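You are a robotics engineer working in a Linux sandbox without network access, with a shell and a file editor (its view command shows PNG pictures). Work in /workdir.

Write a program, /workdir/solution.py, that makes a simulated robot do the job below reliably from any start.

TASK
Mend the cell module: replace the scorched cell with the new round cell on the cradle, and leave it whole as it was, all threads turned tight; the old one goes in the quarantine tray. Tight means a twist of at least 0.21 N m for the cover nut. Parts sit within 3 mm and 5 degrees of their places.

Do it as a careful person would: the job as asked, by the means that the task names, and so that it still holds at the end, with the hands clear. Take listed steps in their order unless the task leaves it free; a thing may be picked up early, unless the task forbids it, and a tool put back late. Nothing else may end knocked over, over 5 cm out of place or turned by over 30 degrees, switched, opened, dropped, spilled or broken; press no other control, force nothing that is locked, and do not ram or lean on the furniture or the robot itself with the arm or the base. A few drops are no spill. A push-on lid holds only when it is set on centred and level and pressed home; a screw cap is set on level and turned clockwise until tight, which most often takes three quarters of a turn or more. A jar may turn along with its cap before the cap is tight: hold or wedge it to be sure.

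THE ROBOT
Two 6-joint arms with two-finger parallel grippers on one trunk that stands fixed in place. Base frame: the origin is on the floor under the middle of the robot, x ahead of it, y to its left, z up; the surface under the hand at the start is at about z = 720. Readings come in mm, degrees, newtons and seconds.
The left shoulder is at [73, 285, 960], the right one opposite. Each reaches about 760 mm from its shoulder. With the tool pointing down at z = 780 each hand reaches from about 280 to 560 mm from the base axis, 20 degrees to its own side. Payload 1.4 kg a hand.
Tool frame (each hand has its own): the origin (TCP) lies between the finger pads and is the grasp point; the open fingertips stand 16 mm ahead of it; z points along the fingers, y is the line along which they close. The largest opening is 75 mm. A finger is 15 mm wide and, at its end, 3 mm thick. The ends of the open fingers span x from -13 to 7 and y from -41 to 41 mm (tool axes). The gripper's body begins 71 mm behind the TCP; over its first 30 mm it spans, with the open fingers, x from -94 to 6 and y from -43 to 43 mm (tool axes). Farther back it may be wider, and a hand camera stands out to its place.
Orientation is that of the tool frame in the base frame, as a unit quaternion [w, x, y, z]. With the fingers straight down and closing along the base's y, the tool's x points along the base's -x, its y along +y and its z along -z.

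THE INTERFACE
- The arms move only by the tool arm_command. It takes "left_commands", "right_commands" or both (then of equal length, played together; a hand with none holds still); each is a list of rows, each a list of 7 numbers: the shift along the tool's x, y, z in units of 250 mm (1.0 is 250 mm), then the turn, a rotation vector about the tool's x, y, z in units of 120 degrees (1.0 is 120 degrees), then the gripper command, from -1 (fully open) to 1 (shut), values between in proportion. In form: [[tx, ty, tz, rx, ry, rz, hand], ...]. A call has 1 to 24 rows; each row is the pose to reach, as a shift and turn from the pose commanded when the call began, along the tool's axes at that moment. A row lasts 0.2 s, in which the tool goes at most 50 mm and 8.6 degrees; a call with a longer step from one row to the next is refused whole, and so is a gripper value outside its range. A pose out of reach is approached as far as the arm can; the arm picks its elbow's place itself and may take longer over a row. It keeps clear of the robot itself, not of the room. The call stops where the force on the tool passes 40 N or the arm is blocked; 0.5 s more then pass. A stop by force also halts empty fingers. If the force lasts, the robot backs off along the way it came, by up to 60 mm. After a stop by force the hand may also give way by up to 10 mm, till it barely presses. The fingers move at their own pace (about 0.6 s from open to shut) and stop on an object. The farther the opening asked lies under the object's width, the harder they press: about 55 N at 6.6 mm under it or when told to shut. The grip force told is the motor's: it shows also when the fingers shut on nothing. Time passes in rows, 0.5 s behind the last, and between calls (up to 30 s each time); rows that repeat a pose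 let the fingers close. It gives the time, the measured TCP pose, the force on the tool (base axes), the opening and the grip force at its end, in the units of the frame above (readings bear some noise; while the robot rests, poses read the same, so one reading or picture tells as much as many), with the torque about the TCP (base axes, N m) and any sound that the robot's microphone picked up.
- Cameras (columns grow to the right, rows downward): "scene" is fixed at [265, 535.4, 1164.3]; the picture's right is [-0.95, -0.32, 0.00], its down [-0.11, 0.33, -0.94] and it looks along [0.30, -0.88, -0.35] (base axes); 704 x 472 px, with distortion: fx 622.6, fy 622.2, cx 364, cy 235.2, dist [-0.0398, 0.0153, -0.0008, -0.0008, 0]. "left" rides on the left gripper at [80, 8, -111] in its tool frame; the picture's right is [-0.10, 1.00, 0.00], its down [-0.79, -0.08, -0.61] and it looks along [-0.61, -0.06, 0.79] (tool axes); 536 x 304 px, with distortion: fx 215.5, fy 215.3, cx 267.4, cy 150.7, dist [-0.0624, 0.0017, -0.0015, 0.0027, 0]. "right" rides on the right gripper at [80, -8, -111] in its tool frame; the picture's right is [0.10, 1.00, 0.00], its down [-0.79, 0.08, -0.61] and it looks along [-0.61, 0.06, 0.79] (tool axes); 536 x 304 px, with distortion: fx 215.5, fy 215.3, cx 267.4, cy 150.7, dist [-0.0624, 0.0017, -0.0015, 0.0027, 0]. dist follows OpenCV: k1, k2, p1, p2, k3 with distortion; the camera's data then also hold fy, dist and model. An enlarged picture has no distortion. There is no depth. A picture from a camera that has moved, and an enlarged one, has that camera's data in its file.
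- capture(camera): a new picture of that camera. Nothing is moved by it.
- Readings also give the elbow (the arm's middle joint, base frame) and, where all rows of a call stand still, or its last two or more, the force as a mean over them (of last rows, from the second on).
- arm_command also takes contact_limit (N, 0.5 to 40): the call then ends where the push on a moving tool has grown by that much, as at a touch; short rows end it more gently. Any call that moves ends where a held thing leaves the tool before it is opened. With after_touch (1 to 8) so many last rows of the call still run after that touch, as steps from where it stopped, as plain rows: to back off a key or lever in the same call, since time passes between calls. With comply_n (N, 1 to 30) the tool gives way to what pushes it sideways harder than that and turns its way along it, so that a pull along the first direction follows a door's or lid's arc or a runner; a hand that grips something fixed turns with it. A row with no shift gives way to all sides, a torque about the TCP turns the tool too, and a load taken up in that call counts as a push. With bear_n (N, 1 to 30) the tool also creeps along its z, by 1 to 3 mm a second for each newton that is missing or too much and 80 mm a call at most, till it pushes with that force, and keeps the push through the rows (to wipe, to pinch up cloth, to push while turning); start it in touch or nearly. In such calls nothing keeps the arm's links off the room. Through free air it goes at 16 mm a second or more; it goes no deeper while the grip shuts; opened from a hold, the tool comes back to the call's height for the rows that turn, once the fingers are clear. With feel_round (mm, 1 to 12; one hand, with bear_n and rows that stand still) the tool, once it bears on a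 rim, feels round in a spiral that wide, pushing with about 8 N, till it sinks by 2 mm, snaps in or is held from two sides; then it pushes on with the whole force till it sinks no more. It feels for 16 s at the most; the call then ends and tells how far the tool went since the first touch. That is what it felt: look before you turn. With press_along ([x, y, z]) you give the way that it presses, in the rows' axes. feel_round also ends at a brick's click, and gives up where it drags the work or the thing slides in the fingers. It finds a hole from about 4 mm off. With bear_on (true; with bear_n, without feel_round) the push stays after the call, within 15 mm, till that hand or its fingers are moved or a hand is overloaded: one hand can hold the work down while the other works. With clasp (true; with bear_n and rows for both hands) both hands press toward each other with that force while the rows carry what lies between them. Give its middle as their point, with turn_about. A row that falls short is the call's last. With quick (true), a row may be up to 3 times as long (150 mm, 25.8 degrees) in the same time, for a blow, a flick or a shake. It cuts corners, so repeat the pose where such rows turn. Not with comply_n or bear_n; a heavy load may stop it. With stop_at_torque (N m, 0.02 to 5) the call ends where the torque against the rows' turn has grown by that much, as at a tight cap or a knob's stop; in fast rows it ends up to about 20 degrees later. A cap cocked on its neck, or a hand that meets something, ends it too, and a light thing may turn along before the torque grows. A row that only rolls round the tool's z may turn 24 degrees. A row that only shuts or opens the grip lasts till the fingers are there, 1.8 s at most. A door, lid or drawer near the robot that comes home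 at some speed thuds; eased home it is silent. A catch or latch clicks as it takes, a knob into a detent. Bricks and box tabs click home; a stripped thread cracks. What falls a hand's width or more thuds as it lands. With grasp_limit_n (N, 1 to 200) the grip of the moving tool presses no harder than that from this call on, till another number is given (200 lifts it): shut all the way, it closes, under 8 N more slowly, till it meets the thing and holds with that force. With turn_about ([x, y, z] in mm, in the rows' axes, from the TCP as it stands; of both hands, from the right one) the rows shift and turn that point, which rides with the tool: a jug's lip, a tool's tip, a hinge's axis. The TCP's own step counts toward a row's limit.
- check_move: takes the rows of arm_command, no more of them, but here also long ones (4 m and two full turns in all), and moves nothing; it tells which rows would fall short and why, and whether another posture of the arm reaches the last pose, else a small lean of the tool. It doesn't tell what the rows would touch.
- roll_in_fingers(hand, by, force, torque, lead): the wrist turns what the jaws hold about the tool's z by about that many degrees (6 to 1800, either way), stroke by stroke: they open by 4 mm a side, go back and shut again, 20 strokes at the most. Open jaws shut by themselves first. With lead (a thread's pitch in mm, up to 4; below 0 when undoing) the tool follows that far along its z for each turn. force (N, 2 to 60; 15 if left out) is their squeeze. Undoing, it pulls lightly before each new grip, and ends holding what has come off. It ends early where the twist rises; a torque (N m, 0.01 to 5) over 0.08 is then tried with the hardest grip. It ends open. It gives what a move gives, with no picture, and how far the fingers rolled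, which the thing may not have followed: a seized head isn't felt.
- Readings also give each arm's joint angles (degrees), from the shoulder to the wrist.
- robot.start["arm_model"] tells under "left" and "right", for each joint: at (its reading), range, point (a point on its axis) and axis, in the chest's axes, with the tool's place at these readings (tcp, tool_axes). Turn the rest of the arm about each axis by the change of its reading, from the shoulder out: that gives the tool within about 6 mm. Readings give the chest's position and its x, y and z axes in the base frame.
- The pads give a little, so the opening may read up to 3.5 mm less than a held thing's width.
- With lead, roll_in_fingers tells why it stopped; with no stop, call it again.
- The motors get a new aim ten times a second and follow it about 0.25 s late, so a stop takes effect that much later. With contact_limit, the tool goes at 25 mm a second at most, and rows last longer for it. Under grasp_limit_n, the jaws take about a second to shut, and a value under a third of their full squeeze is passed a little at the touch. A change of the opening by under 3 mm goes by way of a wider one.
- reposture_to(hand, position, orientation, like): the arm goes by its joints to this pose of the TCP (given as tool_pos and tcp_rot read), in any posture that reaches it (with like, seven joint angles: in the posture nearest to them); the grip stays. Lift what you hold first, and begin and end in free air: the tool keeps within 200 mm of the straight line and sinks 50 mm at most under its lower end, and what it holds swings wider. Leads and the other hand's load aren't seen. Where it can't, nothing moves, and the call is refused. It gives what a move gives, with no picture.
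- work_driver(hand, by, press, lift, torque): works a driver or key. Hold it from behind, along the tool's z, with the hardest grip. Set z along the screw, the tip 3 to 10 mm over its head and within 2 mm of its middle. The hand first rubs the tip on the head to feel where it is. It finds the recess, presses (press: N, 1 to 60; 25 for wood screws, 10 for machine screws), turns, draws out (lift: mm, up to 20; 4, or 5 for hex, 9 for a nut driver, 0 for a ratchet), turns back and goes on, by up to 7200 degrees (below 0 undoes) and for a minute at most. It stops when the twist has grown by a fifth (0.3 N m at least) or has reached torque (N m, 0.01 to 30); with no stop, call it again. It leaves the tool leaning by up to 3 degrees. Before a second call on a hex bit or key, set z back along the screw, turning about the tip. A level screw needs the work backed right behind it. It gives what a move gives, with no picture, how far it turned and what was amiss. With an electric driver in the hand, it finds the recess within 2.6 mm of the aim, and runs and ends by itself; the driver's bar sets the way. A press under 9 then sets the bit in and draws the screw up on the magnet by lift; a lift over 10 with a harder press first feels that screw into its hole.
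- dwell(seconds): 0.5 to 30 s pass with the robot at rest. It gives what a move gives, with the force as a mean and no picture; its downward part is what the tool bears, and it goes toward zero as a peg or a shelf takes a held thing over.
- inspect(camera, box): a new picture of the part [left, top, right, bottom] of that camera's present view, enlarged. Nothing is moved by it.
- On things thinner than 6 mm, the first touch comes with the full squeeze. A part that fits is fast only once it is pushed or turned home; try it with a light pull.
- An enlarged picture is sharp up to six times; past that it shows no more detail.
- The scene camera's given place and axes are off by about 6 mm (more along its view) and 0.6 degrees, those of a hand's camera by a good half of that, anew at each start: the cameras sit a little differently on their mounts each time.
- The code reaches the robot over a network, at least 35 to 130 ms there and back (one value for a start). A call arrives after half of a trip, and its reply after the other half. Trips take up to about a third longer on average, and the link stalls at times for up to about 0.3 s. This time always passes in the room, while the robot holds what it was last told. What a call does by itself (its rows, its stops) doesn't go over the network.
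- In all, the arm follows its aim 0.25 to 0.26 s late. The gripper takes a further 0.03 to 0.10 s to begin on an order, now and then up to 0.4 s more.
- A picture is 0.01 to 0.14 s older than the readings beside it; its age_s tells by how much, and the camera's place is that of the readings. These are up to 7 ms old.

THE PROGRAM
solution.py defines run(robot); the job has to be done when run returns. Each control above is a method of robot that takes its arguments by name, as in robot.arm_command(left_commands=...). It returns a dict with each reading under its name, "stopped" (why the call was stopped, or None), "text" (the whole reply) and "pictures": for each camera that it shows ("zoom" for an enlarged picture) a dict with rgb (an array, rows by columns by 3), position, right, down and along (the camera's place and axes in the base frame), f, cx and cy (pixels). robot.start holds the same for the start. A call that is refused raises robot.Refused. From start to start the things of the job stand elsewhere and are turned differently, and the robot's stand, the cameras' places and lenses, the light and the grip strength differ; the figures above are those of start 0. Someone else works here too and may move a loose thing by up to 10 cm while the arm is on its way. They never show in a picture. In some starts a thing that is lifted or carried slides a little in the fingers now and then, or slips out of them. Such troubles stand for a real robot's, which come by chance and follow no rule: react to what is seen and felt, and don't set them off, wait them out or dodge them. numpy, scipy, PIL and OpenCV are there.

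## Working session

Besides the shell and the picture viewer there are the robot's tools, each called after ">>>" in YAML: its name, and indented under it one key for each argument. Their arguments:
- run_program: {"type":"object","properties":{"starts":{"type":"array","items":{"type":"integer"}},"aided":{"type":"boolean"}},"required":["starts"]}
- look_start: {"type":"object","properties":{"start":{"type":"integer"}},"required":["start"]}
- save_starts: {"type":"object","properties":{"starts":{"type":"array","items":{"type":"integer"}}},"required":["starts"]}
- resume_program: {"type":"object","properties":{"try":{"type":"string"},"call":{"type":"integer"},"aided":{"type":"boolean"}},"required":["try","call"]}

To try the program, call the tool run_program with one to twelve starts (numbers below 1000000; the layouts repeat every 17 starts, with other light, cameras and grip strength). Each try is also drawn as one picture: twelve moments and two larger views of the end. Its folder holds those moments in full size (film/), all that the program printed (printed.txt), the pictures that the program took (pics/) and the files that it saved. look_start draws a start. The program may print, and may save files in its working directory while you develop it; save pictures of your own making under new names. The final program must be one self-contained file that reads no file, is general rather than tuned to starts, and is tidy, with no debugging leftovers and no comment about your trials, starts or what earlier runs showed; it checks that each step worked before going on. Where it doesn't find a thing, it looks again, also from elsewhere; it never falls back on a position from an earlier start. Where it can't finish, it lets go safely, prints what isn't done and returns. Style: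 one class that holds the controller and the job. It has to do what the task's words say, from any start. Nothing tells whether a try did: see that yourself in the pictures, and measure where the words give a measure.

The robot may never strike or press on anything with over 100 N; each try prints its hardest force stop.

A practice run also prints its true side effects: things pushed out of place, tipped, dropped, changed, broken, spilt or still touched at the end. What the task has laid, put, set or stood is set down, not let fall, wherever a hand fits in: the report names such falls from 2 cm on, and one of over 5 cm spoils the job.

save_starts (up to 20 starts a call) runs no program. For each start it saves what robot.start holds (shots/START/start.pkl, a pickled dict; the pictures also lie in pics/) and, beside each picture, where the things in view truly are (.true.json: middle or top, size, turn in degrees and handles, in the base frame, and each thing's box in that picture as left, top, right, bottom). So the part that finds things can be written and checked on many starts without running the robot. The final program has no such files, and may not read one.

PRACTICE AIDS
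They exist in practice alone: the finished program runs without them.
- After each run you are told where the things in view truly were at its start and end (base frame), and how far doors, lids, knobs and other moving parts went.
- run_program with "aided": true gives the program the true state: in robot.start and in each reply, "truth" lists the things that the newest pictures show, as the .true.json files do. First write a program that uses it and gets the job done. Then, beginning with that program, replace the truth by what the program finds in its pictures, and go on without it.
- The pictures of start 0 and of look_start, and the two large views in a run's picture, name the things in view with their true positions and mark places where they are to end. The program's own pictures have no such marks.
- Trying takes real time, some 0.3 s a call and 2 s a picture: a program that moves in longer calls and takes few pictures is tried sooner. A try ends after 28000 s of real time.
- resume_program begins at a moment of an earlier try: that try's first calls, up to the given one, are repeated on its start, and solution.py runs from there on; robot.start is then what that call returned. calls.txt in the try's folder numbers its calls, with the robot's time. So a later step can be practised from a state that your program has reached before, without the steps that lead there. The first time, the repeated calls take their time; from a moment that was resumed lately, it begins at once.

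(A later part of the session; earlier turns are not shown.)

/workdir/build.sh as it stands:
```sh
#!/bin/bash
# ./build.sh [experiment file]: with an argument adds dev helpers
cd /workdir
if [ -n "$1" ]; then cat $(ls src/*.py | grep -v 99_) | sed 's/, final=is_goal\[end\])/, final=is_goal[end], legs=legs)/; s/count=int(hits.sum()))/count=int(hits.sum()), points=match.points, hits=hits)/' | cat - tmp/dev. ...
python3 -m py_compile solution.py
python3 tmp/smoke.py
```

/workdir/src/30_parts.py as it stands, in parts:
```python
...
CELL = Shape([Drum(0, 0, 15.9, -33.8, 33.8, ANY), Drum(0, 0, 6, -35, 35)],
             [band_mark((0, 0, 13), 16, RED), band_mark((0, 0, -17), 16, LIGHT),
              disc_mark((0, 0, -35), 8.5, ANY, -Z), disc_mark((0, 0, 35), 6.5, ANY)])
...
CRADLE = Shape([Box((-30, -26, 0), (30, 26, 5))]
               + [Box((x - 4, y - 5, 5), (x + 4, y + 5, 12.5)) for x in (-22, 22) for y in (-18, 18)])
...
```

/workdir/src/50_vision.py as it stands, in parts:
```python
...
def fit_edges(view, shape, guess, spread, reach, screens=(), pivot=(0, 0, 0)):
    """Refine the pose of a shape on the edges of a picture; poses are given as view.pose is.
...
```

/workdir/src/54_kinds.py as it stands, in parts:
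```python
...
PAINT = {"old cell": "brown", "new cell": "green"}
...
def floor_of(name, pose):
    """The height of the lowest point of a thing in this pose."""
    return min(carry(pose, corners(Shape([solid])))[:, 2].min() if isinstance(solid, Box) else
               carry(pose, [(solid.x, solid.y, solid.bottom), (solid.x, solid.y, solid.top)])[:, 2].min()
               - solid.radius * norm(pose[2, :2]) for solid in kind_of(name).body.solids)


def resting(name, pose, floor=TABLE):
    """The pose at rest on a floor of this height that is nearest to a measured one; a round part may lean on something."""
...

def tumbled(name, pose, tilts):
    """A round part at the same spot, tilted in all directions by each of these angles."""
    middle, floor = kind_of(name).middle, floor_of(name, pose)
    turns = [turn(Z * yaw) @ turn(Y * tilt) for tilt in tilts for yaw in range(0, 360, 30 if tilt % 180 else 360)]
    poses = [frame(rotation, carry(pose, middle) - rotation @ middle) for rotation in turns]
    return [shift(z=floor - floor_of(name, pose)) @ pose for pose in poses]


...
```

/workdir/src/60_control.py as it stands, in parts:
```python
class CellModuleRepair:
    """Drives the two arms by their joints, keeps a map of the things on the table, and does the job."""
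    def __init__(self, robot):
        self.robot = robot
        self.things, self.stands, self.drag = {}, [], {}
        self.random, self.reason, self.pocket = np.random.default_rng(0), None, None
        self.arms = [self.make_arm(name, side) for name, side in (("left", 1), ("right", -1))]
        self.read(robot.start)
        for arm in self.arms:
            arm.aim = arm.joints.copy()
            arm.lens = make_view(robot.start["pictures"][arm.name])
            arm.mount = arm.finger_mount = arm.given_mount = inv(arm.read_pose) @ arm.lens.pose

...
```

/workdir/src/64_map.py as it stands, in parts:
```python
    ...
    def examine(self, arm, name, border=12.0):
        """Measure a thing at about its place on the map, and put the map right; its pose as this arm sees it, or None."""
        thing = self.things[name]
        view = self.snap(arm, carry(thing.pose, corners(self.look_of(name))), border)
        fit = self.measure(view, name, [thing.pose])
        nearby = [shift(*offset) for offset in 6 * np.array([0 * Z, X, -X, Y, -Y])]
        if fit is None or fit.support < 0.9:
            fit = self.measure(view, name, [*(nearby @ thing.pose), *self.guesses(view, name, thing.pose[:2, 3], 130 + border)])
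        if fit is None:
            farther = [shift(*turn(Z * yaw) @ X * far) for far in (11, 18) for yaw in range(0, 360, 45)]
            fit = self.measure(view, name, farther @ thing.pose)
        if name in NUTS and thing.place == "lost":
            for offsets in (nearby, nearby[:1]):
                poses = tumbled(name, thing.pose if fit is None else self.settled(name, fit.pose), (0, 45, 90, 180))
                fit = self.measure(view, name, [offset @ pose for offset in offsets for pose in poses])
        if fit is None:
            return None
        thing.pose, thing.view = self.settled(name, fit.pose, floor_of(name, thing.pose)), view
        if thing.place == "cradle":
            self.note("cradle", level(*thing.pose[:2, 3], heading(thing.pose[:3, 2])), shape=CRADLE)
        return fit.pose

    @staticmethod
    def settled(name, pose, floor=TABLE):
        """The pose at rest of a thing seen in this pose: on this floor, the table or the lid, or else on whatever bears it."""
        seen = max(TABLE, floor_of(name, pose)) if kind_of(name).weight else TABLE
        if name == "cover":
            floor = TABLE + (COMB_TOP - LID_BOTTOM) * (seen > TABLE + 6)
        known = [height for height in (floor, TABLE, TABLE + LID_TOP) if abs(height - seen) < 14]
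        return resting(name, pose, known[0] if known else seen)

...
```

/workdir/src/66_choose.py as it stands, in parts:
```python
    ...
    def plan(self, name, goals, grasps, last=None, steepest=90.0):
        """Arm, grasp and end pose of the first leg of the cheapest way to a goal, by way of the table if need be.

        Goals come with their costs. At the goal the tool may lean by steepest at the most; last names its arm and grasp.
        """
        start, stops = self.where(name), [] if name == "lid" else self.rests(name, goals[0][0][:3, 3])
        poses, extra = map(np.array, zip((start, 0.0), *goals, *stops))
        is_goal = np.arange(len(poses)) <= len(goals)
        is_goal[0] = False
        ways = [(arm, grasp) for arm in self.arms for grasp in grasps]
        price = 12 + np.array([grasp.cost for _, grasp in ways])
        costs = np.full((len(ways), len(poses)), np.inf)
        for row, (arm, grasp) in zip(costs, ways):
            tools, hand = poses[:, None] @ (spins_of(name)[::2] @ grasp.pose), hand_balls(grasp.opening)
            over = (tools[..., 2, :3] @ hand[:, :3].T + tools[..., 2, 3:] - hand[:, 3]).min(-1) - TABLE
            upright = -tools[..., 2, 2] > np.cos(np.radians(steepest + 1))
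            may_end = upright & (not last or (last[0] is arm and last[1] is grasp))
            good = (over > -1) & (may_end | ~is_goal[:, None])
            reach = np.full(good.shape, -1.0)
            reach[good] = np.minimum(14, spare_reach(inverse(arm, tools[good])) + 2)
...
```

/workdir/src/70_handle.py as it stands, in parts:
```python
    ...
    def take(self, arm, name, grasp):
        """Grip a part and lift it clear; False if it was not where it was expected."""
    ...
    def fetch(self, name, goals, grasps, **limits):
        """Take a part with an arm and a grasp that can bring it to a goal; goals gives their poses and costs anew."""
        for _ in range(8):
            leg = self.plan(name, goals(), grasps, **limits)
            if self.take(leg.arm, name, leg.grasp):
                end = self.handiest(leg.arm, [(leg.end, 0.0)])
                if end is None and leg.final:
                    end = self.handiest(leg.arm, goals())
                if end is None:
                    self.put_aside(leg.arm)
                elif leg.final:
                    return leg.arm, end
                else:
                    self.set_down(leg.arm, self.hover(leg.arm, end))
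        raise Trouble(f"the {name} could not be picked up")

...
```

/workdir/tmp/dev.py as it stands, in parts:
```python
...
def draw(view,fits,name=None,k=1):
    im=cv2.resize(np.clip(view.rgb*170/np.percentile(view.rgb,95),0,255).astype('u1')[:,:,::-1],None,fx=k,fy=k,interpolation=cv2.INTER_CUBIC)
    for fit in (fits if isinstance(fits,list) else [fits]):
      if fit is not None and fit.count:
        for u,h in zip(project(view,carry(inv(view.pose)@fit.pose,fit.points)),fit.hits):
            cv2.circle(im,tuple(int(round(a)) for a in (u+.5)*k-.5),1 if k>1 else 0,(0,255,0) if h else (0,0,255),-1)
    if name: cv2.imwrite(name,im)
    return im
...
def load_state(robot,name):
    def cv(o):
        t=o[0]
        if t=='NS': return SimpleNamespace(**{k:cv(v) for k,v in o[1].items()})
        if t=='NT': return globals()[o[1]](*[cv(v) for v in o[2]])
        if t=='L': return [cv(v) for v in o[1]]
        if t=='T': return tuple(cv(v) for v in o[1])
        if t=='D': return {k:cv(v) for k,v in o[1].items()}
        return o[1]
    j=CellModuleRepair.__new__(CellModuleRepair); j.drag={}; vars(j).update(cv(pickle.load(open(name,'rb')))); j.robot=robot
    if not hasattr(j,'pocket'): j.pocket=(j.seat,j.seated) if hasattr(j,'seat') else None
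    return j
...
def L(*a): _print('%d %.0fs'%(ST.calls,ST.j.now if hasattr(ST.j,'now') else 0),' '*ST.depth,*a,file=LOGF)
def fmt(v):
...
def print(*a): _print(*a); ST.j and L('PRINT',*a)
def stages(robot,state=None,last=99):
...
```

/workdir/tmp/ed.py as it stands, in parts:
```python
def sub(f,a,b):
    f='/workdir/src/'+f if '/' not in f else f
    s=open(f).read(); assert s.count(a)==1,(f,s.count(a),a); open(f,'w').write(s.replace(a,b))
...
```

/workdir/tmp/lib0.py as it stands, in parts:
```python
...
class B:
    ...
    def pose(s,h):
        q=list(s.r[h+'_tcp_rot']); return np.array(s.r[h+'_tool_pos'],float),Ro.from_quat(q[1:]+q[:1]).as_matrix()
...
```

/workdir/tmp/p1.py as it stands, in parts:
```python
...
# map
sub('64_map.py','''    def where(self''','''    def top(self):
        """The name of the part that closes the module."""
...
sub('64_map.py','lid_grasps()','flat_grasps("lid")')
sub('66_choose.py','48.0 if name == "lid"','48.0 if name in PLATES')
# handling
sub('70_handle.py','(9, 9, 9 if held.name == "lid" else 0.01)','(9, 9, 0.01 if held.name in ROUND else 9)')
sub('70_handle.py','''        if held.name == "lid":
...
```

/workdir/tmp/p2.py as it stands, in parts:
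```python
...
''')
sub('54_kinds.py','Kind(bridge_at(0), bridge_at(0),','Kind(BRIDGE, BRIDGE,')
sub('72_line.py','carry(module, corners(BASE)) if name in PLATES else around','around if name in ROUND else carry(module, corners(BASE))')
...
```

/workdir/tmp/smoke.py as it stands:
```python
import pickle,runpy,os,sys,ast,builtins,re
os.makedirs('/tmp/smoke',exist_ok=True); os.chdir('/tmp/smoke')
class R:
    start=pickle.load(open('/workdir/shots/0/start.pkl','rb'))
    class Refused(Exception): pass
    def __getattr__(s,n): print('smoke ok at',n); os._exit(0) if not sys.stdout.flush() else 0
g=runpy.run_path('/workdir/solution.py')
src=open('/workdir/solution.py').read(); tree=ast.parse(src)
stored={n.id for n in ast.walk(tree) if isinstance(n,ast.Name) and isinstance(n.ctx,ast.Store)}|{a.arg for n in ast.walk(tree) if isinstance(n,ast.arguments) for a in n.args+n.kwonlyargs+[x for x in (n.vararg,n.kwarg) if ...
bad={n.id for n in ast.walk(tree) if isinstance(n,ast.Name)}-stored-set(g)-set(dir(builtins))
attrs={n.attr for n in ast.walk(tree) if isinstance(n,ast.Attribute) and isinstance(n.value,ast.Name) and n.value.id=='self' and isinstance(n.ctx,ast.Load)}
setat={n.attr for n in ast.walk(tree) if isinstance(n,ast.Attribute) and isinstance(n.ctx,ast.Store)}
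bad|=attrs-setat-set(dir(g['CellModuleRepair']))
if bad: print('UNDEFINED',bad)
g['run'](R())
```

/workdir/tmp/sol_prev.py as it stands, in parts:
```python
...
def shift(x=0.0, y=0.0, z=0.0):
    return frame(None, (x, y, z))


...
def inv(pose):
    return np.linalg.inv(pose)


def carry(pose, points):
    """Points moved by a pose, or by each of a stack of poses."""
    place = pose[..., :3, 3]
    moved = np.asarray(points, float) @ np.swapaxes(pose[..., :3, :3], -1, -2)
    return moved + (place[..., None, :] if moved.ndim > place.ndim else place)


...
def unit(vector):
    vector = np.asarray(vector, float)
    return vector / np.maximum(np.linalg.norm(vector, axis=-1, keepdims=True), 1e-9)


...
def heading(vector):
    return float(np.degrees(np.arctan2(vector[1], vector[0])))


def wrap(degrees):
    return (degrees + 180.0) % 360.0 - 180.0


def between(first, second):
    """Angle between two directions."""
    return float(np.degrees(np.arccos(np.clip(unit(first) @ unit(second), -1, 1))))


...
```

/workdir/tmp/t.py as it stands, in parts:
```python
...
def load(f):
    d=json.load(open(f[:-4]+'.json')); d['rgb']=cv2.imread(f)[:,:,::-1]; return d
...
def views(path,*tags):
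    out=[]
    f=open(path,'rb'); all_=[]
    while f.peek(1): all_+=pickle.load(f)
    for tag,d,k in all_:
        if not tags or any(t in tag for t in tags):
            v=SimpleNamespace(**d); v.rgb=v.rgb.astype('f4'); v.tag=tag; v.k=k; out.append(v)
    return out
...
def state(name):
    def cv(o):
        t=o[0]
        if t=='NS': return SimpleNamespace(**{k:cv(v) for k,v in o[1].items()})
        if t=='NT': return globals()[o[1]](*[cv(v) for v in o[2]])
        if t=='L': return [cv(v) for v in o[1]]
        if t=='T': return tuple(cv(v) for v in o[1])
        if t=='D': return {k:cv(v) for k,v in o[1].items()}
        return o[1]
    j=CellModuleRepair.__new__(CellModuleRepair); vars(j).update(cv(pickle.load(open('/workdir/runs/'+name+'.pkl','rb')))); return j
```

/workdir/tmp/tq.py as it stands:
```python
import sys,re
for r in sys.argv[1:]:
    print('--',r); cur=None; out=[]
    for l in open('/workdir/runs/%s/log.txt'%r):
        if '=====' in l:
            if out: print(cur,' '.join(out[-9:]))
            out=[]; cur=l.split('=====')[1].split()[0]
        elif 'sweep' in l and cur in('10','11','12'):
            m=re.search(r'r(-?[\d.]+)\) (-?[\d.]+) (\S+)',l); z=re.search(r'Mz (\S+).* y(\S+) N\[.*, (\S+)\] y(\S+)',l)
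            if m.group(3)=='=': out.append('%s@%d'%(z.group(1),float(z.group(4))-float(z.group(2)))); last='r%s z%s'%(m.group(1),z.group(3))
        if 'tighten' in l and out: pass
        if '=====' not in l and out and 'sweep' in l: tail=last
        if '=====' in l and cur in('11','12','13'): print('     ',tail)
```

View /workdir/tmp/m.png

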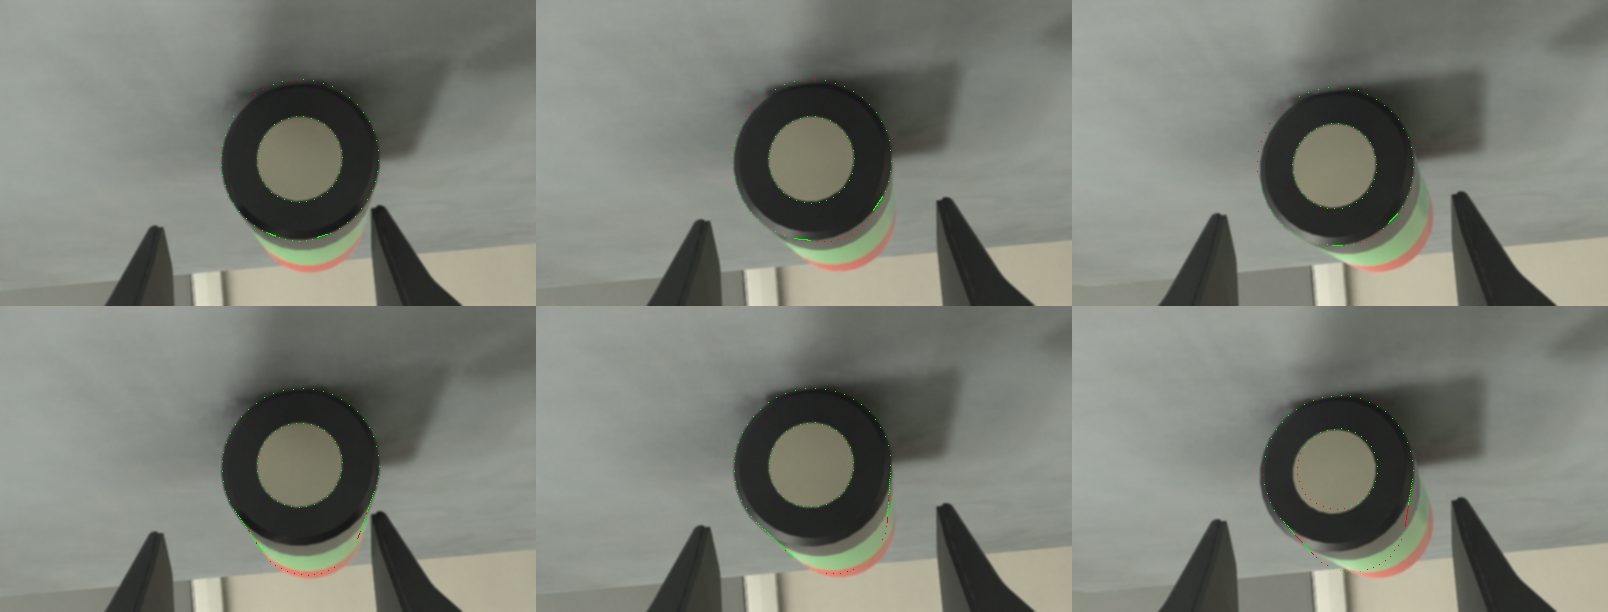

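```bash
cd /workdir; cat > tmp/c1.py <<'EOF'
import sys; sys.path.insert(0,'tmp')
from t import *
out=[]
for d in sorted(glob.glob('runs/05[168]_*')+glob.glob('runs/04[25]_*')):
    try: V=views(d+'/views.pkl','new cell','old cell')
    except Exception as e: continue
    for v in V:
        P=v.k['pose']; R=resting('new cell',P,floor_of('new cell',P)); t=between(P[:3,2],R[:3,2]); ray=between(P[:3,3]-v.pose[:3,3],P[:3,2])
        out.append((d[5:],v.tag,t,min(ray,180-ray),v))
pickle.dump(out,open('tmp/cellviews.pkl','wb'))
print(len(out),np.percentile([o[2] for o in out],[50,75,90,95,100]))
for o in out:
    if o[2]>2 or o[3]<15: print(o[0],o[1],'tilt %.1f ray %.0f'%o[2:4])
EOF
time python3 tmp/c1.py
```

```text
167 [0.6  1.26 2.18 2.7  7.8 ]
042_start32 300 new cell tilt 6.6 ray 6
042_start32 321 new cell tilt 1.6 ray 10
042_start33 286 new cell tilt 0.4 ray 13
042_start33 308 new cell tilt 2.2 ray 11
042_start34 251 new cell tilt 6.3 ray 5
042_start34 271 new cell tilt 1.9 ray 11
042_start35 321 new cell tilt 7.8 ray 6
042_start35 346 new cell tilt 5.9 ray 5
042_start36 266 new cell tilt 2.2 ray 80
042_start38 245 old cell tilt 3.1 ray 73
042_start38 269 new cell tilt 2.6 ray 78
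042_start40 377 new cell tilt 2.1 ray 78
042_start41 364 new cell tilt 2.7 ray 78
042_start42 357 new cell tilt 2.3 ray 79
042_start49 282 new cell tilt 6.4 ray 6
042_start49 304 new cell tilt 2.2 ray 12
042_start50 297 new cell tilt 0.5 ray 13
042_start50 318 new cell tilt 2.2 ray 11
051_start57 345 new cell tilt 2.1 ray 78
051_start57 371 new cell tilt 2.0 ray 81
051_start58 318 new cell tilt 2.4 ray 60
051_start58 323 new cell tilt 0.1 ray 14
051_start58 346 new cell tilt 0.2 ray 11
051_start61 359 new cell tilt 2.4 ray 85
051_start63 297 new cell tilt 2.1 ray 85
051_start65 251 new cell tilt 0.0 ray 14
051_start65 276 new cell tilt 1.5 ray 12
056_start34 311 new cell tilt 2.3 ray 11
056_start34 345 new cell tilt 2.1 ray 12
058_start75 368 new cell tilt 2.5 ray 64
058_start75 370 new cell tilt 2.8 ray 63
058_start75 379 new cell tilt 0.2 ray 13
058_start75 409 new cell tilt 4.0 ray 5
real	0m3.599s
user	0m0.944s
sys	0m2.150s
```

```bash
cd /workdir; cat > tmp/c2.py <<'EOF'
import sys; sys.path.insert(0,'tmp')
from t import *
out=pickle.load(open('tmp/cellviews.pkl','rb')); rng=np.random.default_rng(0)
near=[shift(*o) for o in 6*np.array([0*Z,X,-X,Y,-Y])]
res={}
for d,tag,t0,ray,v in out:
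    P=v.k['pose']; R=resting('new cell',P,floor_of('new cell',P)); lie=abs(R[2,2])<.5
    if not(ray<15 or rng.random()<.3): continue
    R=shift(*rng.normal(0,1.5,3))@R; row=''
    for s in (2,0.7,0.4,0.2):
        sp=(6,6,6,2 if lie else s,s,0.01)
        f=fit_edges(v,CELL,R,sp,5)
        if f.support<.9: f=max((fit_edges(v,CELL,n@R,sp,5) for n in near),key=merit)
        t=between(f.pose[:3,2],resting('new cell',f.pose)[:3,2]); row+=' | %.2f %3d t%.1f'%(f.support,f.count,t)
        res.setdefault((ray<15,s),[]).append((f.support,t))
    if ray<15: print(d,tag,row)
for k,v in res.items(): print(k,len(v),np.mean(v,0),np.min(v,0)[0],np.max(v,0)[1])
EOF
time python3 tmp/c2.py
```

```text
042_start32 300 new cell  | 0.89 133 t7.0 | 0.63  94 t1.2 | 0.67 101 t0.8 | 0.62  93 t0.2
042_start32 321 new cell  | 0.93 139 t1.5 | 0.92 138 t0.9 | 0.99 148 t0.9 | 0.89 133 t0.2
042_start33 286 new cell  | 0.92 138 t1.7 | 0.97 146 t0.4 | 0.97 146 t0.3 | 0.96 144 t0.2
042_start33 308 new cell  | 0.90 135 t2.1 | 0.90 135 t0.9 | 0.88 132 t0.4 | 0.92 138 t0.1
042_start34 251 new cell  | 1.00 150 t5.8 | 0.92 138 t1.1 | 0.91 137 t0.8 | 0.88 132 t0.3
042_start34 271 new cell  | 0.92 138 t1.9 | 0.99 148 t0.5 | 0.99 148 t0.4 | 0.99 148 t0.3
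042_start35 321 new cell  | 0.82 123 t6.2 | 0.61  91 t0.8 | 0.51  77 t0.0 | 0.55  82 t0.1
042_start35 346 new cell  | 1.00 150 t5.9 | 0.95 142 t1.2 | 0.92 138 t1.0 | 0.92 138 t0.4
042_start49 282 new cell  | 0.89 133 t5.4 | 0.50  75 t0.6 | 0.51  77 t0.1 | 0.51  76 t0.0
042_start49 304 new cell  | 0.89 133 t1.6 | 0.87 130 t1.4 | 0.97 145 t0.7 | 0.95 143 t0.5
042_start50 297 new cell  | 0.97 145 t0.5 | 0.91 137 t0.3 | 0.92 138 t0.3 | 0.96 144 t0.3
042_start50 318 new cell  | 0.91 137 t2.2 | 0.98 147 t0.1 | 0.97 145 t0.1 | 0.97 146 t0.1
051_start58 323 new cell  | 0.96 136 t0.1 | 0.95 135 t0.1 | 0.96 136 t0.1 | 0.94 134 t0.1
051_start58 346 new cell  | 0.95 135 t0.1 | 0.96 136 t0.1 | 0.95 135 t0.0 | 0.96 136 t0.1
051_start65 251 new cell  | 0.96 144 t0.0 | 0.96 144 t0.0 | 0.96 144 t0.0 | 0.96 144 t0.0
051_start65 276 new cell  | 0.89 133 t1.6 | 0.99 148 t1.9 | 0.98 147 t1.6 | 0.85 127 t0.3
056_start34 311 new cell  | 0.81 121 t5.0 | 0.67 101 t1.2 | 0.67 100 t0.6 | 0.65  97 t0.0
056_start34 345 new cell  | 0.89 134 t2.0 | 0.97 145 t0.4 | 0.99 149 t0.4 | 0.99 149 t0.3
058_start75 379 new cell  | 0.97 138 t0.2 | 0.97 138 t0.2 | 0.98 139 t0.2 | 0.99 141 t0.1
058_start75 409 new cell  | 1.00 142 t4.0 | 0.96 137 t2.7 | 0.89 126 t0.5 | 0.91 129 t0.1
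(True, 2) 20 [0.92 2.74] 0.8066666666666666 6.991748690627877
(True, 0.7) 20 [0.88 0.8 ] 0.5 2.732665333208459
(True, 0.4) 20 [0.88 0.46] 0.5133333333333333 1.6069828065852005
(True, 0.2) 20 [0.87 0.19] 0.5066666666666667 0.48536064181661515
(False, 2) 41 [0.94 0.75] 0.8387096774193549 2.5943367522925924
(False, 0.7) 41 [0.94 0.5 ] 0.8387096774193549 1.1006037742802506
(False, 0.4) 41 [0.94 0.32] 0.8258064516129032 0.7640016444679141
(False, 0.2) 41 [0.93 0.15] 0.8258064516129032 0.47883398003204924
real	0m17.515s
user	0m16.990s
sys	0m0.291s
```

```bash
cd /workdir; cat > tmp/c3.py <<'EOF'
import sys; sys.path.insert(0,'tmp')
from t import *
out=pickle.load(open('tmp/cellviews.pkl','rb')); ims=[]
for d,tag,t0,ray,v in out:
    if t0<2.5 and ray>15: continue
    P=v.k['pose']; R=resting('new cell',P)
    end=Z*35*np.clip(1.2*unit(carry(inv(P),v.pose[:3,3]))[2],-1,1)
    G=shift(*(carry(P,end)-carry(R,end)))@R
    row=''
    for reach in (1.5,3):
        f=fit_edges(v,CELL,G,(2,2,2,2,0.4,0.01),reach,(),end)
        row+=' | %.2f %d t%.1f dyaw %.1f dmid %s'%(f.support,f.count,between(f.pose[:3,2],resting('new cell',f.pose)[:3,2]),wrap(heading(f.pose[:3,2])-heading(P[:3,2])),(f.pose[:3,3]-G[:3,3]).round(1))
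    print(d,tag,'%.1f'%t0,row)
    if t0>4: ims.append(draw(v,f))
cv2.imwrite('tmp/m.png',np.vstack([np.hstack(ims[:3]),np.hstack((ims[3:]+ims)[:3])]))
EOF
time python3 tmp/c3.py
```

```text
042_start32 300 new cell 6.6  | 0.86 129 t0.3 dyaw 1.1 dmid [ 0.6  0.3 -0.4] | 0.84 126 t0.3 dyaw 1.1 dmid [ 0.6  0.3 -0.4]
042_start32 321 new cell 1.6  | 0.89 133 t0.3 dyaw 120.4 dmid [-0.1  0.2  0.2] | 0.98 147 t0.9 dyaw 170.0 dmid [-0.6  0.2  0.7]
042_start33 286 new cell 0.4  | 0.98 147 t0.3 dyaw 0.0 dmid [-0.   0.   0.2] | 0.97 146 t0.3 dyaw 0.0 dmid [-0.   0.   0.2]
042_start33 308 new cell 2.2  | 0.88 132 t0.6 dyaw -5.0 dmid [0.2 0.3 0.2] | 0.91 136 t2.0 dyaw 2.8 dmid [0.3 1.1 0.2]
042_start34 251 new cell 6.3  | 0.93 139 t0.7 dyaw -0.7 dmid [-0.3 -0.2 -0.7] | 0.93 140 t0.8 dyaw -0.6 dmid [-0.2 -0.2 -0.8]
042_start34 271 new cell 1.9  | 0.99 148 t0.5 dyaw -134.1 dmid [-0.2 -0.4  0.6] | 0.99 148 t0.5 dyaw -134.0 dmid [-0.2 -0.4  0.6]
042_start35 321 new cell 7.8  | 0.73 110 t0.4 dyaw 0.9 dmid [ 0.7 -0.3 -0.5] | 0.87 130 t1.1 dyaw 2.3 dmid [ 1.6 -0.3 -1.1]
042_start35 346 new cell 5.9  | 0.97 145 t0.7 dyaw -166.4 dmid [-0.1 -0.4  0.6] | 0.84 126 t0.9 dyaw -28.9 dmid [ 0.5  0.5 -0.1]
042_start38 245 old cell 3.1  | 0.83 128 t0.7 dyaw -160.8 dmid [-1.4 -1.6  1.6] | 0.85 131 t0.9 dyaw -164.8 dmid [-1.4 -1.6  1.6]
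042_start38 269 new cell 2.6  | 0.89 136 t0.4 dyaw -0.2 dmid [ 0.1  0.4 -0.7] | 0.89 135 t0.4 dyaw -0.2 dmid [ 0.   0.4 -0.7]
042_start41 364 new cell 2.7  | 0.88 134 t0.4 dyaw -0.0 dmid [ 0.3 -0.4 -1.2] | 0.88 134 t0.4 dyaw -0.0 dmid [ 0.3 -0.4 -1.2]
042_start49 282 new cell 6.4  | 0.97 145 t0.2 dyaw 1.0 dmid [ 0.5  0.5 -0.1] | 0.93 140 t0.1 dyaw 1.2 dmid [ 0.6  0.5 -0.1]
042_start49 304 new cell 2.2  | 0.97 145 t0.7 dyaw -109.2 dmid [-0.7  0.2  0.9] | 0.97 145 t0.7 dyaw -109.2 dmid [-0.7  0.2  0.9]
042_start50 297 new cell 0.5  | 0.97 145 t0.5 dyaw -0.0 dmid [-0.1  0.1  0.3] | 0.97 146 t0.4 dyaw 0.0 dmid [-0.   0.1  0.3]
042_start50 318 new cell 2.2  | 0.98 147 t0.1 dyaw 156.8 dmid [ 0.  -0.1  0.5] | 0.93 139 t2.0 dyaw 10.7 dmid [-0.   1.2  0.1]
051_start58 323 new cell 0.1  | 0.95 135 t0.1 dyaw 0.0 dmid [-0.  -0.   0.1] | 0.96 136 t0.1 dyaw 0.0 dmid [-0.  -0.   0.1]
051_start58 346 new cell 0.2  | 0.95 135 t0.2 dyaw 0.0 dmid [-0.   0.   0.1] | 0.95 135 t0.1 dyaw 0.1 dmid [-0.   0.   0.1]
051_start65 251 new cell 0.0  | 0.97 145 t0.0 dyaw 0.0 dmid [-0.  0. -0.] | 0.97 145 t0.0 dyaw 0.0 dmid [-0.  0. -0.]
051_start65 276 new cell 1.5  | 0.85 127 t0.7 dyaw 43.1 dmid [-0.4  0.3  0.1] | 0.87 130 t1.6 dyaw -4.1 dmid [-0.2  1.  -0.1]
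056_start34 311 new cell 2.3  | 0.99 149 t0.2 dyaw 1.0 dmid [0.4 0.8 0.3] | 0.99 148 t0.2 dyaw 1.0 dmid [0.4 0.7 0.2]
056_start34 345 new cell 2.1  | 0.99 149 t0.5 dyaw 153.1 dmid [-0.1  0.4  0.6] | 0.99 149 t0.5 dyaw 153.0 dmid [-0.1  0.4  0.6]
058_start75 368 new cell 2.5  | 0.41 68 t0.1 dyaw 3.1 dmid [-1.4  0.5  0. ] | 0.74 114 t0.3 dyaw 8.4 dmid [-5.5  1.6 -0.2]
058_start75 370 new cell 2.8  | 0.47 84 t0.1 dyaw 2.2 dmid [-1.5  0.4 -0. ] | 0.82 124 t0.7 dyaw 7.7 dmid [-5.8  1.7 -0. ]
058_start75 379 new cell 0.2  | 0.98 139 t0.2 dyaw -0.0 dmid [ 0.   0.  -0.1] | 0.98 139 t0.2 dyaw -0.0 dmid [ 0.   0.  -0.1]
058_start75 409 new cell 4.0  | 0.96 136 t0.2 dyaw 0.9 dmid [ 0.3  0.5 -0.3] | 0.85 120 t0.1 dyaw -0.6 dmid [-0.4  0.  -0.2]
real	0m1.860s
user	0m1.693s
sys	0m0.285s
```

View /workdir/tmp/m.png

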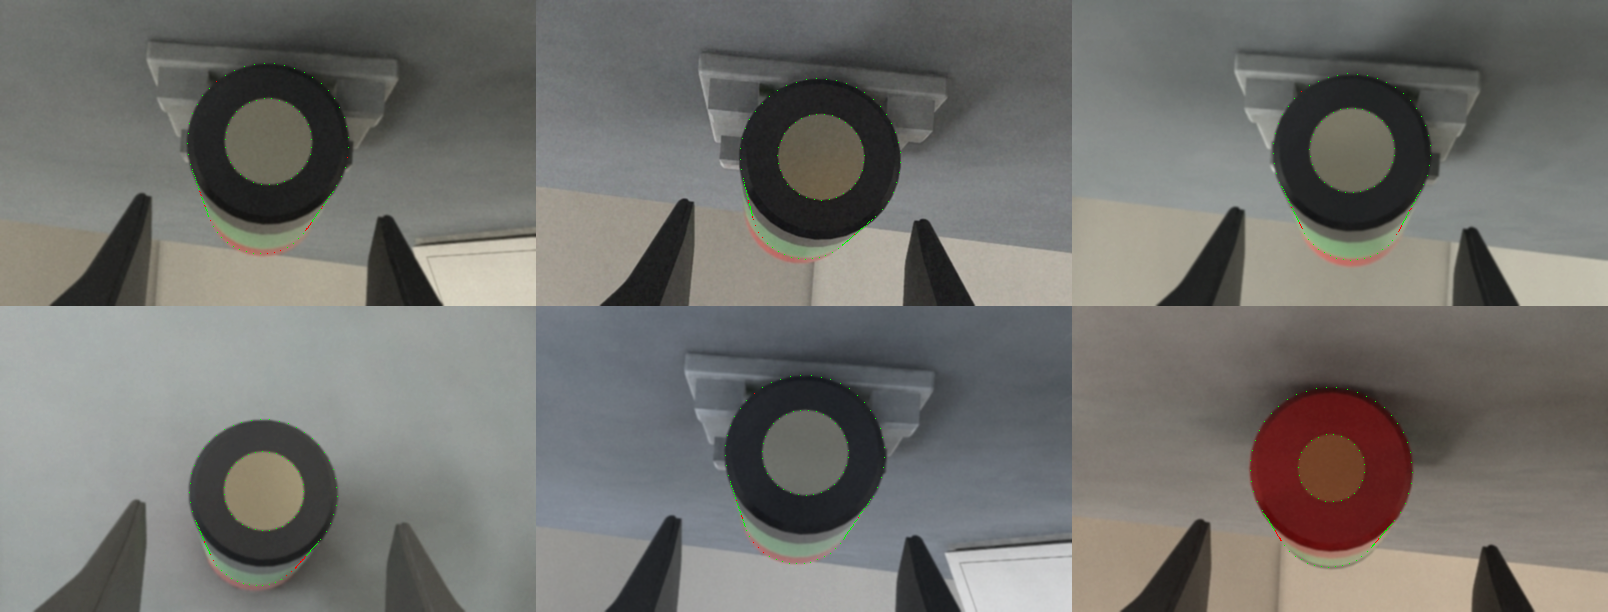

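```bash
cd /workdir; python3 - <<'EOF'
import sys; sys.path.insert(0,'tmp')
from ed import *
sub('54_kinds.py','''def tumbled(name, pose, tilts):''','''def levelled(name, pose, eye):
    """The fitted pose of a cell without its slight tilt; seen end-on, it shows its near end well and its tilt badly."""
    rest, end = resting(name, pose), Z * 35 * unit(carry(inv(pose), eye))[2]
    return shift(*(carry(pose, end) - carry(rest, end))) @ rest if between(pose[:3, 2], rest[:3, 2]) < 10 else pose


def tumbled(name, pose, tilts):''')
sub('64_map.py','''        thing.pose, thing.view = self.settled(name, fit.pose, floor_of(name, thing.pose)), view
''','''        seen = levelled(name, fit.pose, view.pose[:3, 3]) if name in PAINT else fit.pose
        thing.pose, thing.view = self.settled(name, seen, floor_of(name, thing.pose)), view
''')
sub('64_map.py','''shape=CRADLE)
        return fit.pose
''','''shape=CRADLE)
        return seen
''')
sub('60_control.py','self.things, self.stands, self.drag = {}, [], {}','self.things, self.stands, self.drag, self.failed = {}, [], {}, []')
sub('66_choose.py','''        price = 12 + np.array([grasp.cost for _, grasp in ways])
''','''        price = np.array([12 + grasp.cost + 8 * self.failed.count((arm.name, grasp.pose.tolist())) for arm, grasp in ways])
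''')
sub('66_choose.py','''last names its arm and grasp.
''','''last names its arm and grasp.
        A grasp that has just failed costs more.
''')
sub('70_handle.py','''            if self.take(leg.arm, name, leg.grasp):
''','''            self.failed.append((leg.arm.name, leg.grasp.pose.tolist()))
            if self.take(leg.arm, name, leg.grasp):
                self.failed.clear()
''')
sub('/workdir/tmp/dev.py','j.drag={};','j.drag={}; j.failed=[];')
sub('/workdir/tmp/t.py','j=CellModuleRepair.__new__(CellModuleRepair); vars','j=CellModuleRepair.__new__(CellModuleRepair); j.failed=[]; vars')
EOF
./build.sh tmp/e.py; python3 tmp/att.py 051 | head -40
```

```text
smoke ok at reposture_to
start55 pulls 2 2 cell 1/2 lid 1/6 nuts 1 1
start56 pulls 1 2 cell 1/2 lid 13/104 nuts 1 1
start57 pulls 2 2 cell 1/2 lid 1/4 nuts 1 1
start58 pulls 2 2 cell 1/2 lid 1/7 nuts 1 1
start59 pulls 2 2 cell 1/2 lid 1/8 nuts 1 1
start60 pulls 2 2 cell 1/1 lid 1/5 nuts 1 1
start61 pulls 2 2 cell 1/2 lid 1/7 nuts 1 1
start62 pulls 2 3 cell 1/2 lid 1/5 nuts 1 1
start63 pulls 2 2 cell 1/2 lid 1/6 nuts 1 1
start64 pulls 2 2 cell 1/1 lid 1/5 nuts 1 1
start65 pulls 2 2 cell 1/2 lid 1/8 nuts 1 1
start66 pulls 2 2 cell 1/2 lid 1/7 nuts 1 1
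```

```bash
cd /workdir; cat tmp/e2.py; echo; cat tmp/e3.py; echo; python3 tmp/tq.py 051_start55 051_start57 051_start58 051_start59 051_start60 051_start61 | cut -c1-150
```

```text
def pic(j,arm,pts,name):
    v=j.snap(arm,pts,6); draw(v,None,name+'.png'); keep(v,name)
    _print(name,[(t['centre'],t['yaw'],t['tilt']) for n in('cell comb','contact bridge') for t in ST.truth.get(n,[])])
def run(robot):
    j=load_state(robot,'/workdir/runs/042_start41/s7.pkl'); ST.j=j; ST.calls=451
    j.call('dwell',seconds=0.5)
    for a in j.arms: j.anchor(a)
    arm=j.arms[0]; P=j.things['lid'].pose=level(457,478,-88,-LID_BOTTOM)
    g=Grasp(spin(Z*180)@from_above(92,5),54.,75.)
    j.take(arm,'lid',g)
    Q=level(360,478,-88,-84); T=Q@inv(arm.held.grasp)
    j.move(arm,shift(z=45)@T); j.move(arm,shift(z=6)@T); j.lower(arm,Q); j.release(arm)
    j.note('comb',P,shape=LID)
    pts=carry(P,[(x,y,z) for x in(-72,72) for y in(-27,27) for z in(80,100)])
    V=j.viewpoints(arm,pts,12000,50,130,10); eye=(forward(arm,V)@arm.mount)[:,:3,3]; e=unit(carry(inv(P),eye)-90*Z)
    for n,d in enumerate(((0,0,1),(0,1,.25),(0,-1,.25),(-1,0,.6),(1,0,.6))):
        j.go(arm,V[(e@unit(np.array(d,float))).argmax()]); pic(j,arm,carry(P,corners(COMB)),'all%d'%n); pic(j,arm,pts,'view%d'%n)
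    j.calls=ST.calls; save_state(j,'s7b.pkl'); _print(ST.calls)

def forget(j,name):
    j.things[name].place='lost'; j.things[name].pose=resting(name,shift(20,15)@level(*j.where(name)[:2,3]))
    j.park(j.arms[0]); j.park(j.arms[1]); j.search(name); L('FOUND',fmt(j.where(name)),true_of(name,j.where(name)[:3,3]))
def drop(j,name,x,y,h,tilt=0):
    M=j.things['module'].pose; P=M@shift(x,y,LID_TOP)
    arm,pose=j.fetch(name,lambda:[(P,0.)],nut_grasps()); pose=j.hover(arm,pose)
    j.move(arm,shift(z=h)@pose@inv(arm.held.grasp)@spin(X*tilt)); j.grip(arm,45); arm.gap=0; L('DROPPED')
    j.call('dwell',seconds=1); held=arm.held; held.width=99
    j.recover(); L('FOUND',j.things[name].place,fmt(j.where(name)),true_of(name,j.where(name)[:3,3])); j.remove_nut(name)
def run(robot):
    j=load_state(robot,'/workdir/runs/042_start34/s2.pkl'); ST.j=j; ST.calls=128; name='left nut'
    j.call('dwell',seconds=0.5)
    for a in j.arms: j.anchor(a)
    try:
        j.lay_aside(name,righting_grasps(),(76,)); forget(j,name)
        j.lay_aside(name,righting_grasps()+[Grasp(shift(z=18)@spin(Y*180)@from_above(5,a),27.3,42.) for a in (60,-46)],(166,)); forget(j,name)
        j.stand_up(name)
        drop(j,name,-94,0,36); drop(j,name,-90,2,36); drop(j,name,-86,-3,40,10)
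    except Exception: L(traceback.format_exc())
    j.calls=ST.calls; save_state(j,'s2b.pkl'); _print(ST.calls)

-- 051_start55
10 0.16@114 0.22@101 0.22@94 0.24@87 0.25@83 0.28@79 0.25@76 0.29@72 0.29@69
      r-0.23 z833.0
11 0.16@84 0.18@81 0.18@78 0.34@59 0.34@47 0.41@35 0.47@30 0.47@27
      r-0.02 z833.0
12 0.36@69 0.50@68 0.32@68 0.63@58
      r-0.29 z833.0
-- 051_start57
10 0.19@15 0.20@5 0.23@-4 0.29@-9 0.26@-12 0.26@-15 0.27@-18 0.31@-21 0.32@-24
      r-0.31 z833.0
11 0.19@89 0.18@87 0.19@85 0.26@65 0.33@46 0.42@35 0.39@31 0.47@25 0.49@23
      r-0.05 z833.0
12 0.46@-25 0.50@-27
      r-0.32 z833.0
-- 051_start58
10 0.26@114 0.25@111 0.25@108 0.26@104 0.25@101 0.26@98 0.26@95 0.29@92 0.29@89
      r-0.31 z833.0
11 0.18@124 0.24@105 0.35@86 0.42@75 0.44@72 0.44@69 0.42@66 0.50@63 0.48@60
      r-0.06 z833.0
12 0.39@89 0.44@89 0.44@88 0.41@88 0.47@87 0.51@86
      r-0.36 z833.0
-- 051_start59
10 0.18@24 0.16@13 0.23@0 0.22@-6 0.25@-13 0.21@-17 0.28@-24 0.32@-27 0.31@-30
      r-0.18 z833.0
11 0.18@-104 0.16@-106 0.18@252 0.27@232 0.30@214 0.43@200 0.47@197 0.46@194
      r-0.04 z833.0
12 0.44@-31 0.45@-33 0.45@-36 0.51@-39 0.55@-42
      r-0.21 z833.0
-- 051_start60
10 0.22@126 0.25@119 0.24@115 0.28@110 0.24@108 0.29@103 0.28@101 0.34@98 0.32@95
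      r-0.23 z833.0
11 0.22@163 0.20@161 0.25@159 0.33@139 0.42@127 0.43@124 0.45@121 0.48@118 0.52@115
      r0.00 z833.0
12 0.46@94 0.58@93
      r-0.25 z833.0
-- 051_start61
10 0.14@44 0.17@30 0.21@18 0.21@10 0.25@3 0.27@-1 0.27@-4 0.29@-7 0.30@-10
      r-0.20 z833.0
11 0.16@242 0.22@240 0.18@237 0.28@218 0.41@201 0.41@196 0.43@192 0.49@189 0.49@186
      r-0.02 z833.0
12 0.38@-11 0.51@-13 0.56@-15
      r-0.22 z833.0
```

```bash
cd /workdir; cat > tmp/e7.py <<'EOF'
MOVES={3:[('module',-30,85)],5:[('tray',-60,70)],6:[('new cell',-50,75),('cradle',-50,75)],7:[('lid',40,80)],8:[('left nut',-50,70),('module',20,-70)]}
_persist=CellModuleRepair.persist
def persist(self,what,step,tries=5):
    for n,x,y in MOVES.pop(self.stage,[]):
        self.things[n].pose=shift(x,y)@self.things[n].pose; L('FALSIFIED',n,fmt(self.things[n].pose))
    return _persist(self,what,step,5)
CellModuleRepair.persist=persist
def run(robot):
    robot.dwell(seconds=0.5)
    stages(robot,'/workdir/runs/042_start34/s3.pkl',8)
EOF
./build.sh tmp/e7.py
```

```text
smoke ok at dwell
```

>>> resume_program:
  try: "042_start34"
  call: 199
  aided: true

```text
start 34: the program ran to its end; ended at 712 s after 163 calls; force stops 0; side effects: none; picture: runs/059_start34/film.png
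truly, at the start (base frame, mm): module base middle [480.0, -216.0, 776.0], turned -123.0 degrees; round cell middle [511.0, -168.0, 765.0], turned -123.0 degrees; round cell middle [470.0, -231.0, 765.0], turned -123.0 degrees; round cell middle [450.0, -263.0, 765.0], turned -123.0 degrees; round cell middle [631.0, -333.0, 741.0], turned 16.0 degrees; cell comb middle [480.0, -216.0, 798.0], turned -123.0 degrees; module cover middle [480.0, -216.0, 814.0], turned -123.0 degrees; cover nut middle [531.0, -137.0, 833.0], turned -123.0 degrees; cover nut middle [429.0, -295.0, 833.0], turned -123.0 degrees; scorched cell middle [490.0, -200.0, 765.0], turned -123.0 degrees; bin top [590.0, -23.0, 724.0], turned -162.0 degrees; quarantine tray middle [590.0, -23.0, 737.0], turned -162.0 degrees
truly, at the end (base frame, mm): module base middle [480.0, -216.0, 776.0], turned -123.0 degrees; round cell middle [511.0, -168.0, 765.0], turned -123.0 degrees; round cell middle [470.0, -231.0, 765.0], turned -123.0 degrees; round cell middle [449.0, -263.0, 765.0], turned -124.0 degrees; round cell middle [490.0, -201.0, 765.0], turned 36.0 degrees; cell comb middle [469.0, 112.0, 726.0], turned -143.0 degrees; module cover middle [469.0, 112.0, 742.0], turned -143.0 degrees; cover nut middle [424.0, -64.0, 729.0], turned -36.0 degrees; cover nut middle [382.0, -387.0, 729.0], turned -51.0 degrees; scorched cell middle [568.0, -32.0, 759.0], turned -152.0 degrees; bin top [590.0, -23.0, 724.0], turned -162.0 degrees; cradle middle [630.0, -334.0, 726.0], turned -74.0 degrees; quarantine tray middle [590.0, -23.0, 737.0], turned -162.0 degrees; leaflet middle [835.0, -116.0, 853.0], turned -85.0 degrees
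Trouble with putting the lid back: no arm can move the lid to its place
Trouble with putting the lid back: no arm can move the lid to its place
Trouble with putting the lid back: no arm can move the lid to its place
Trouble with putting the lid back: no arm can move the lid to its place
Trouble with putting the lid back: no arm can move the lid to its place
FAILED stage 7 from call 333 at 361
```

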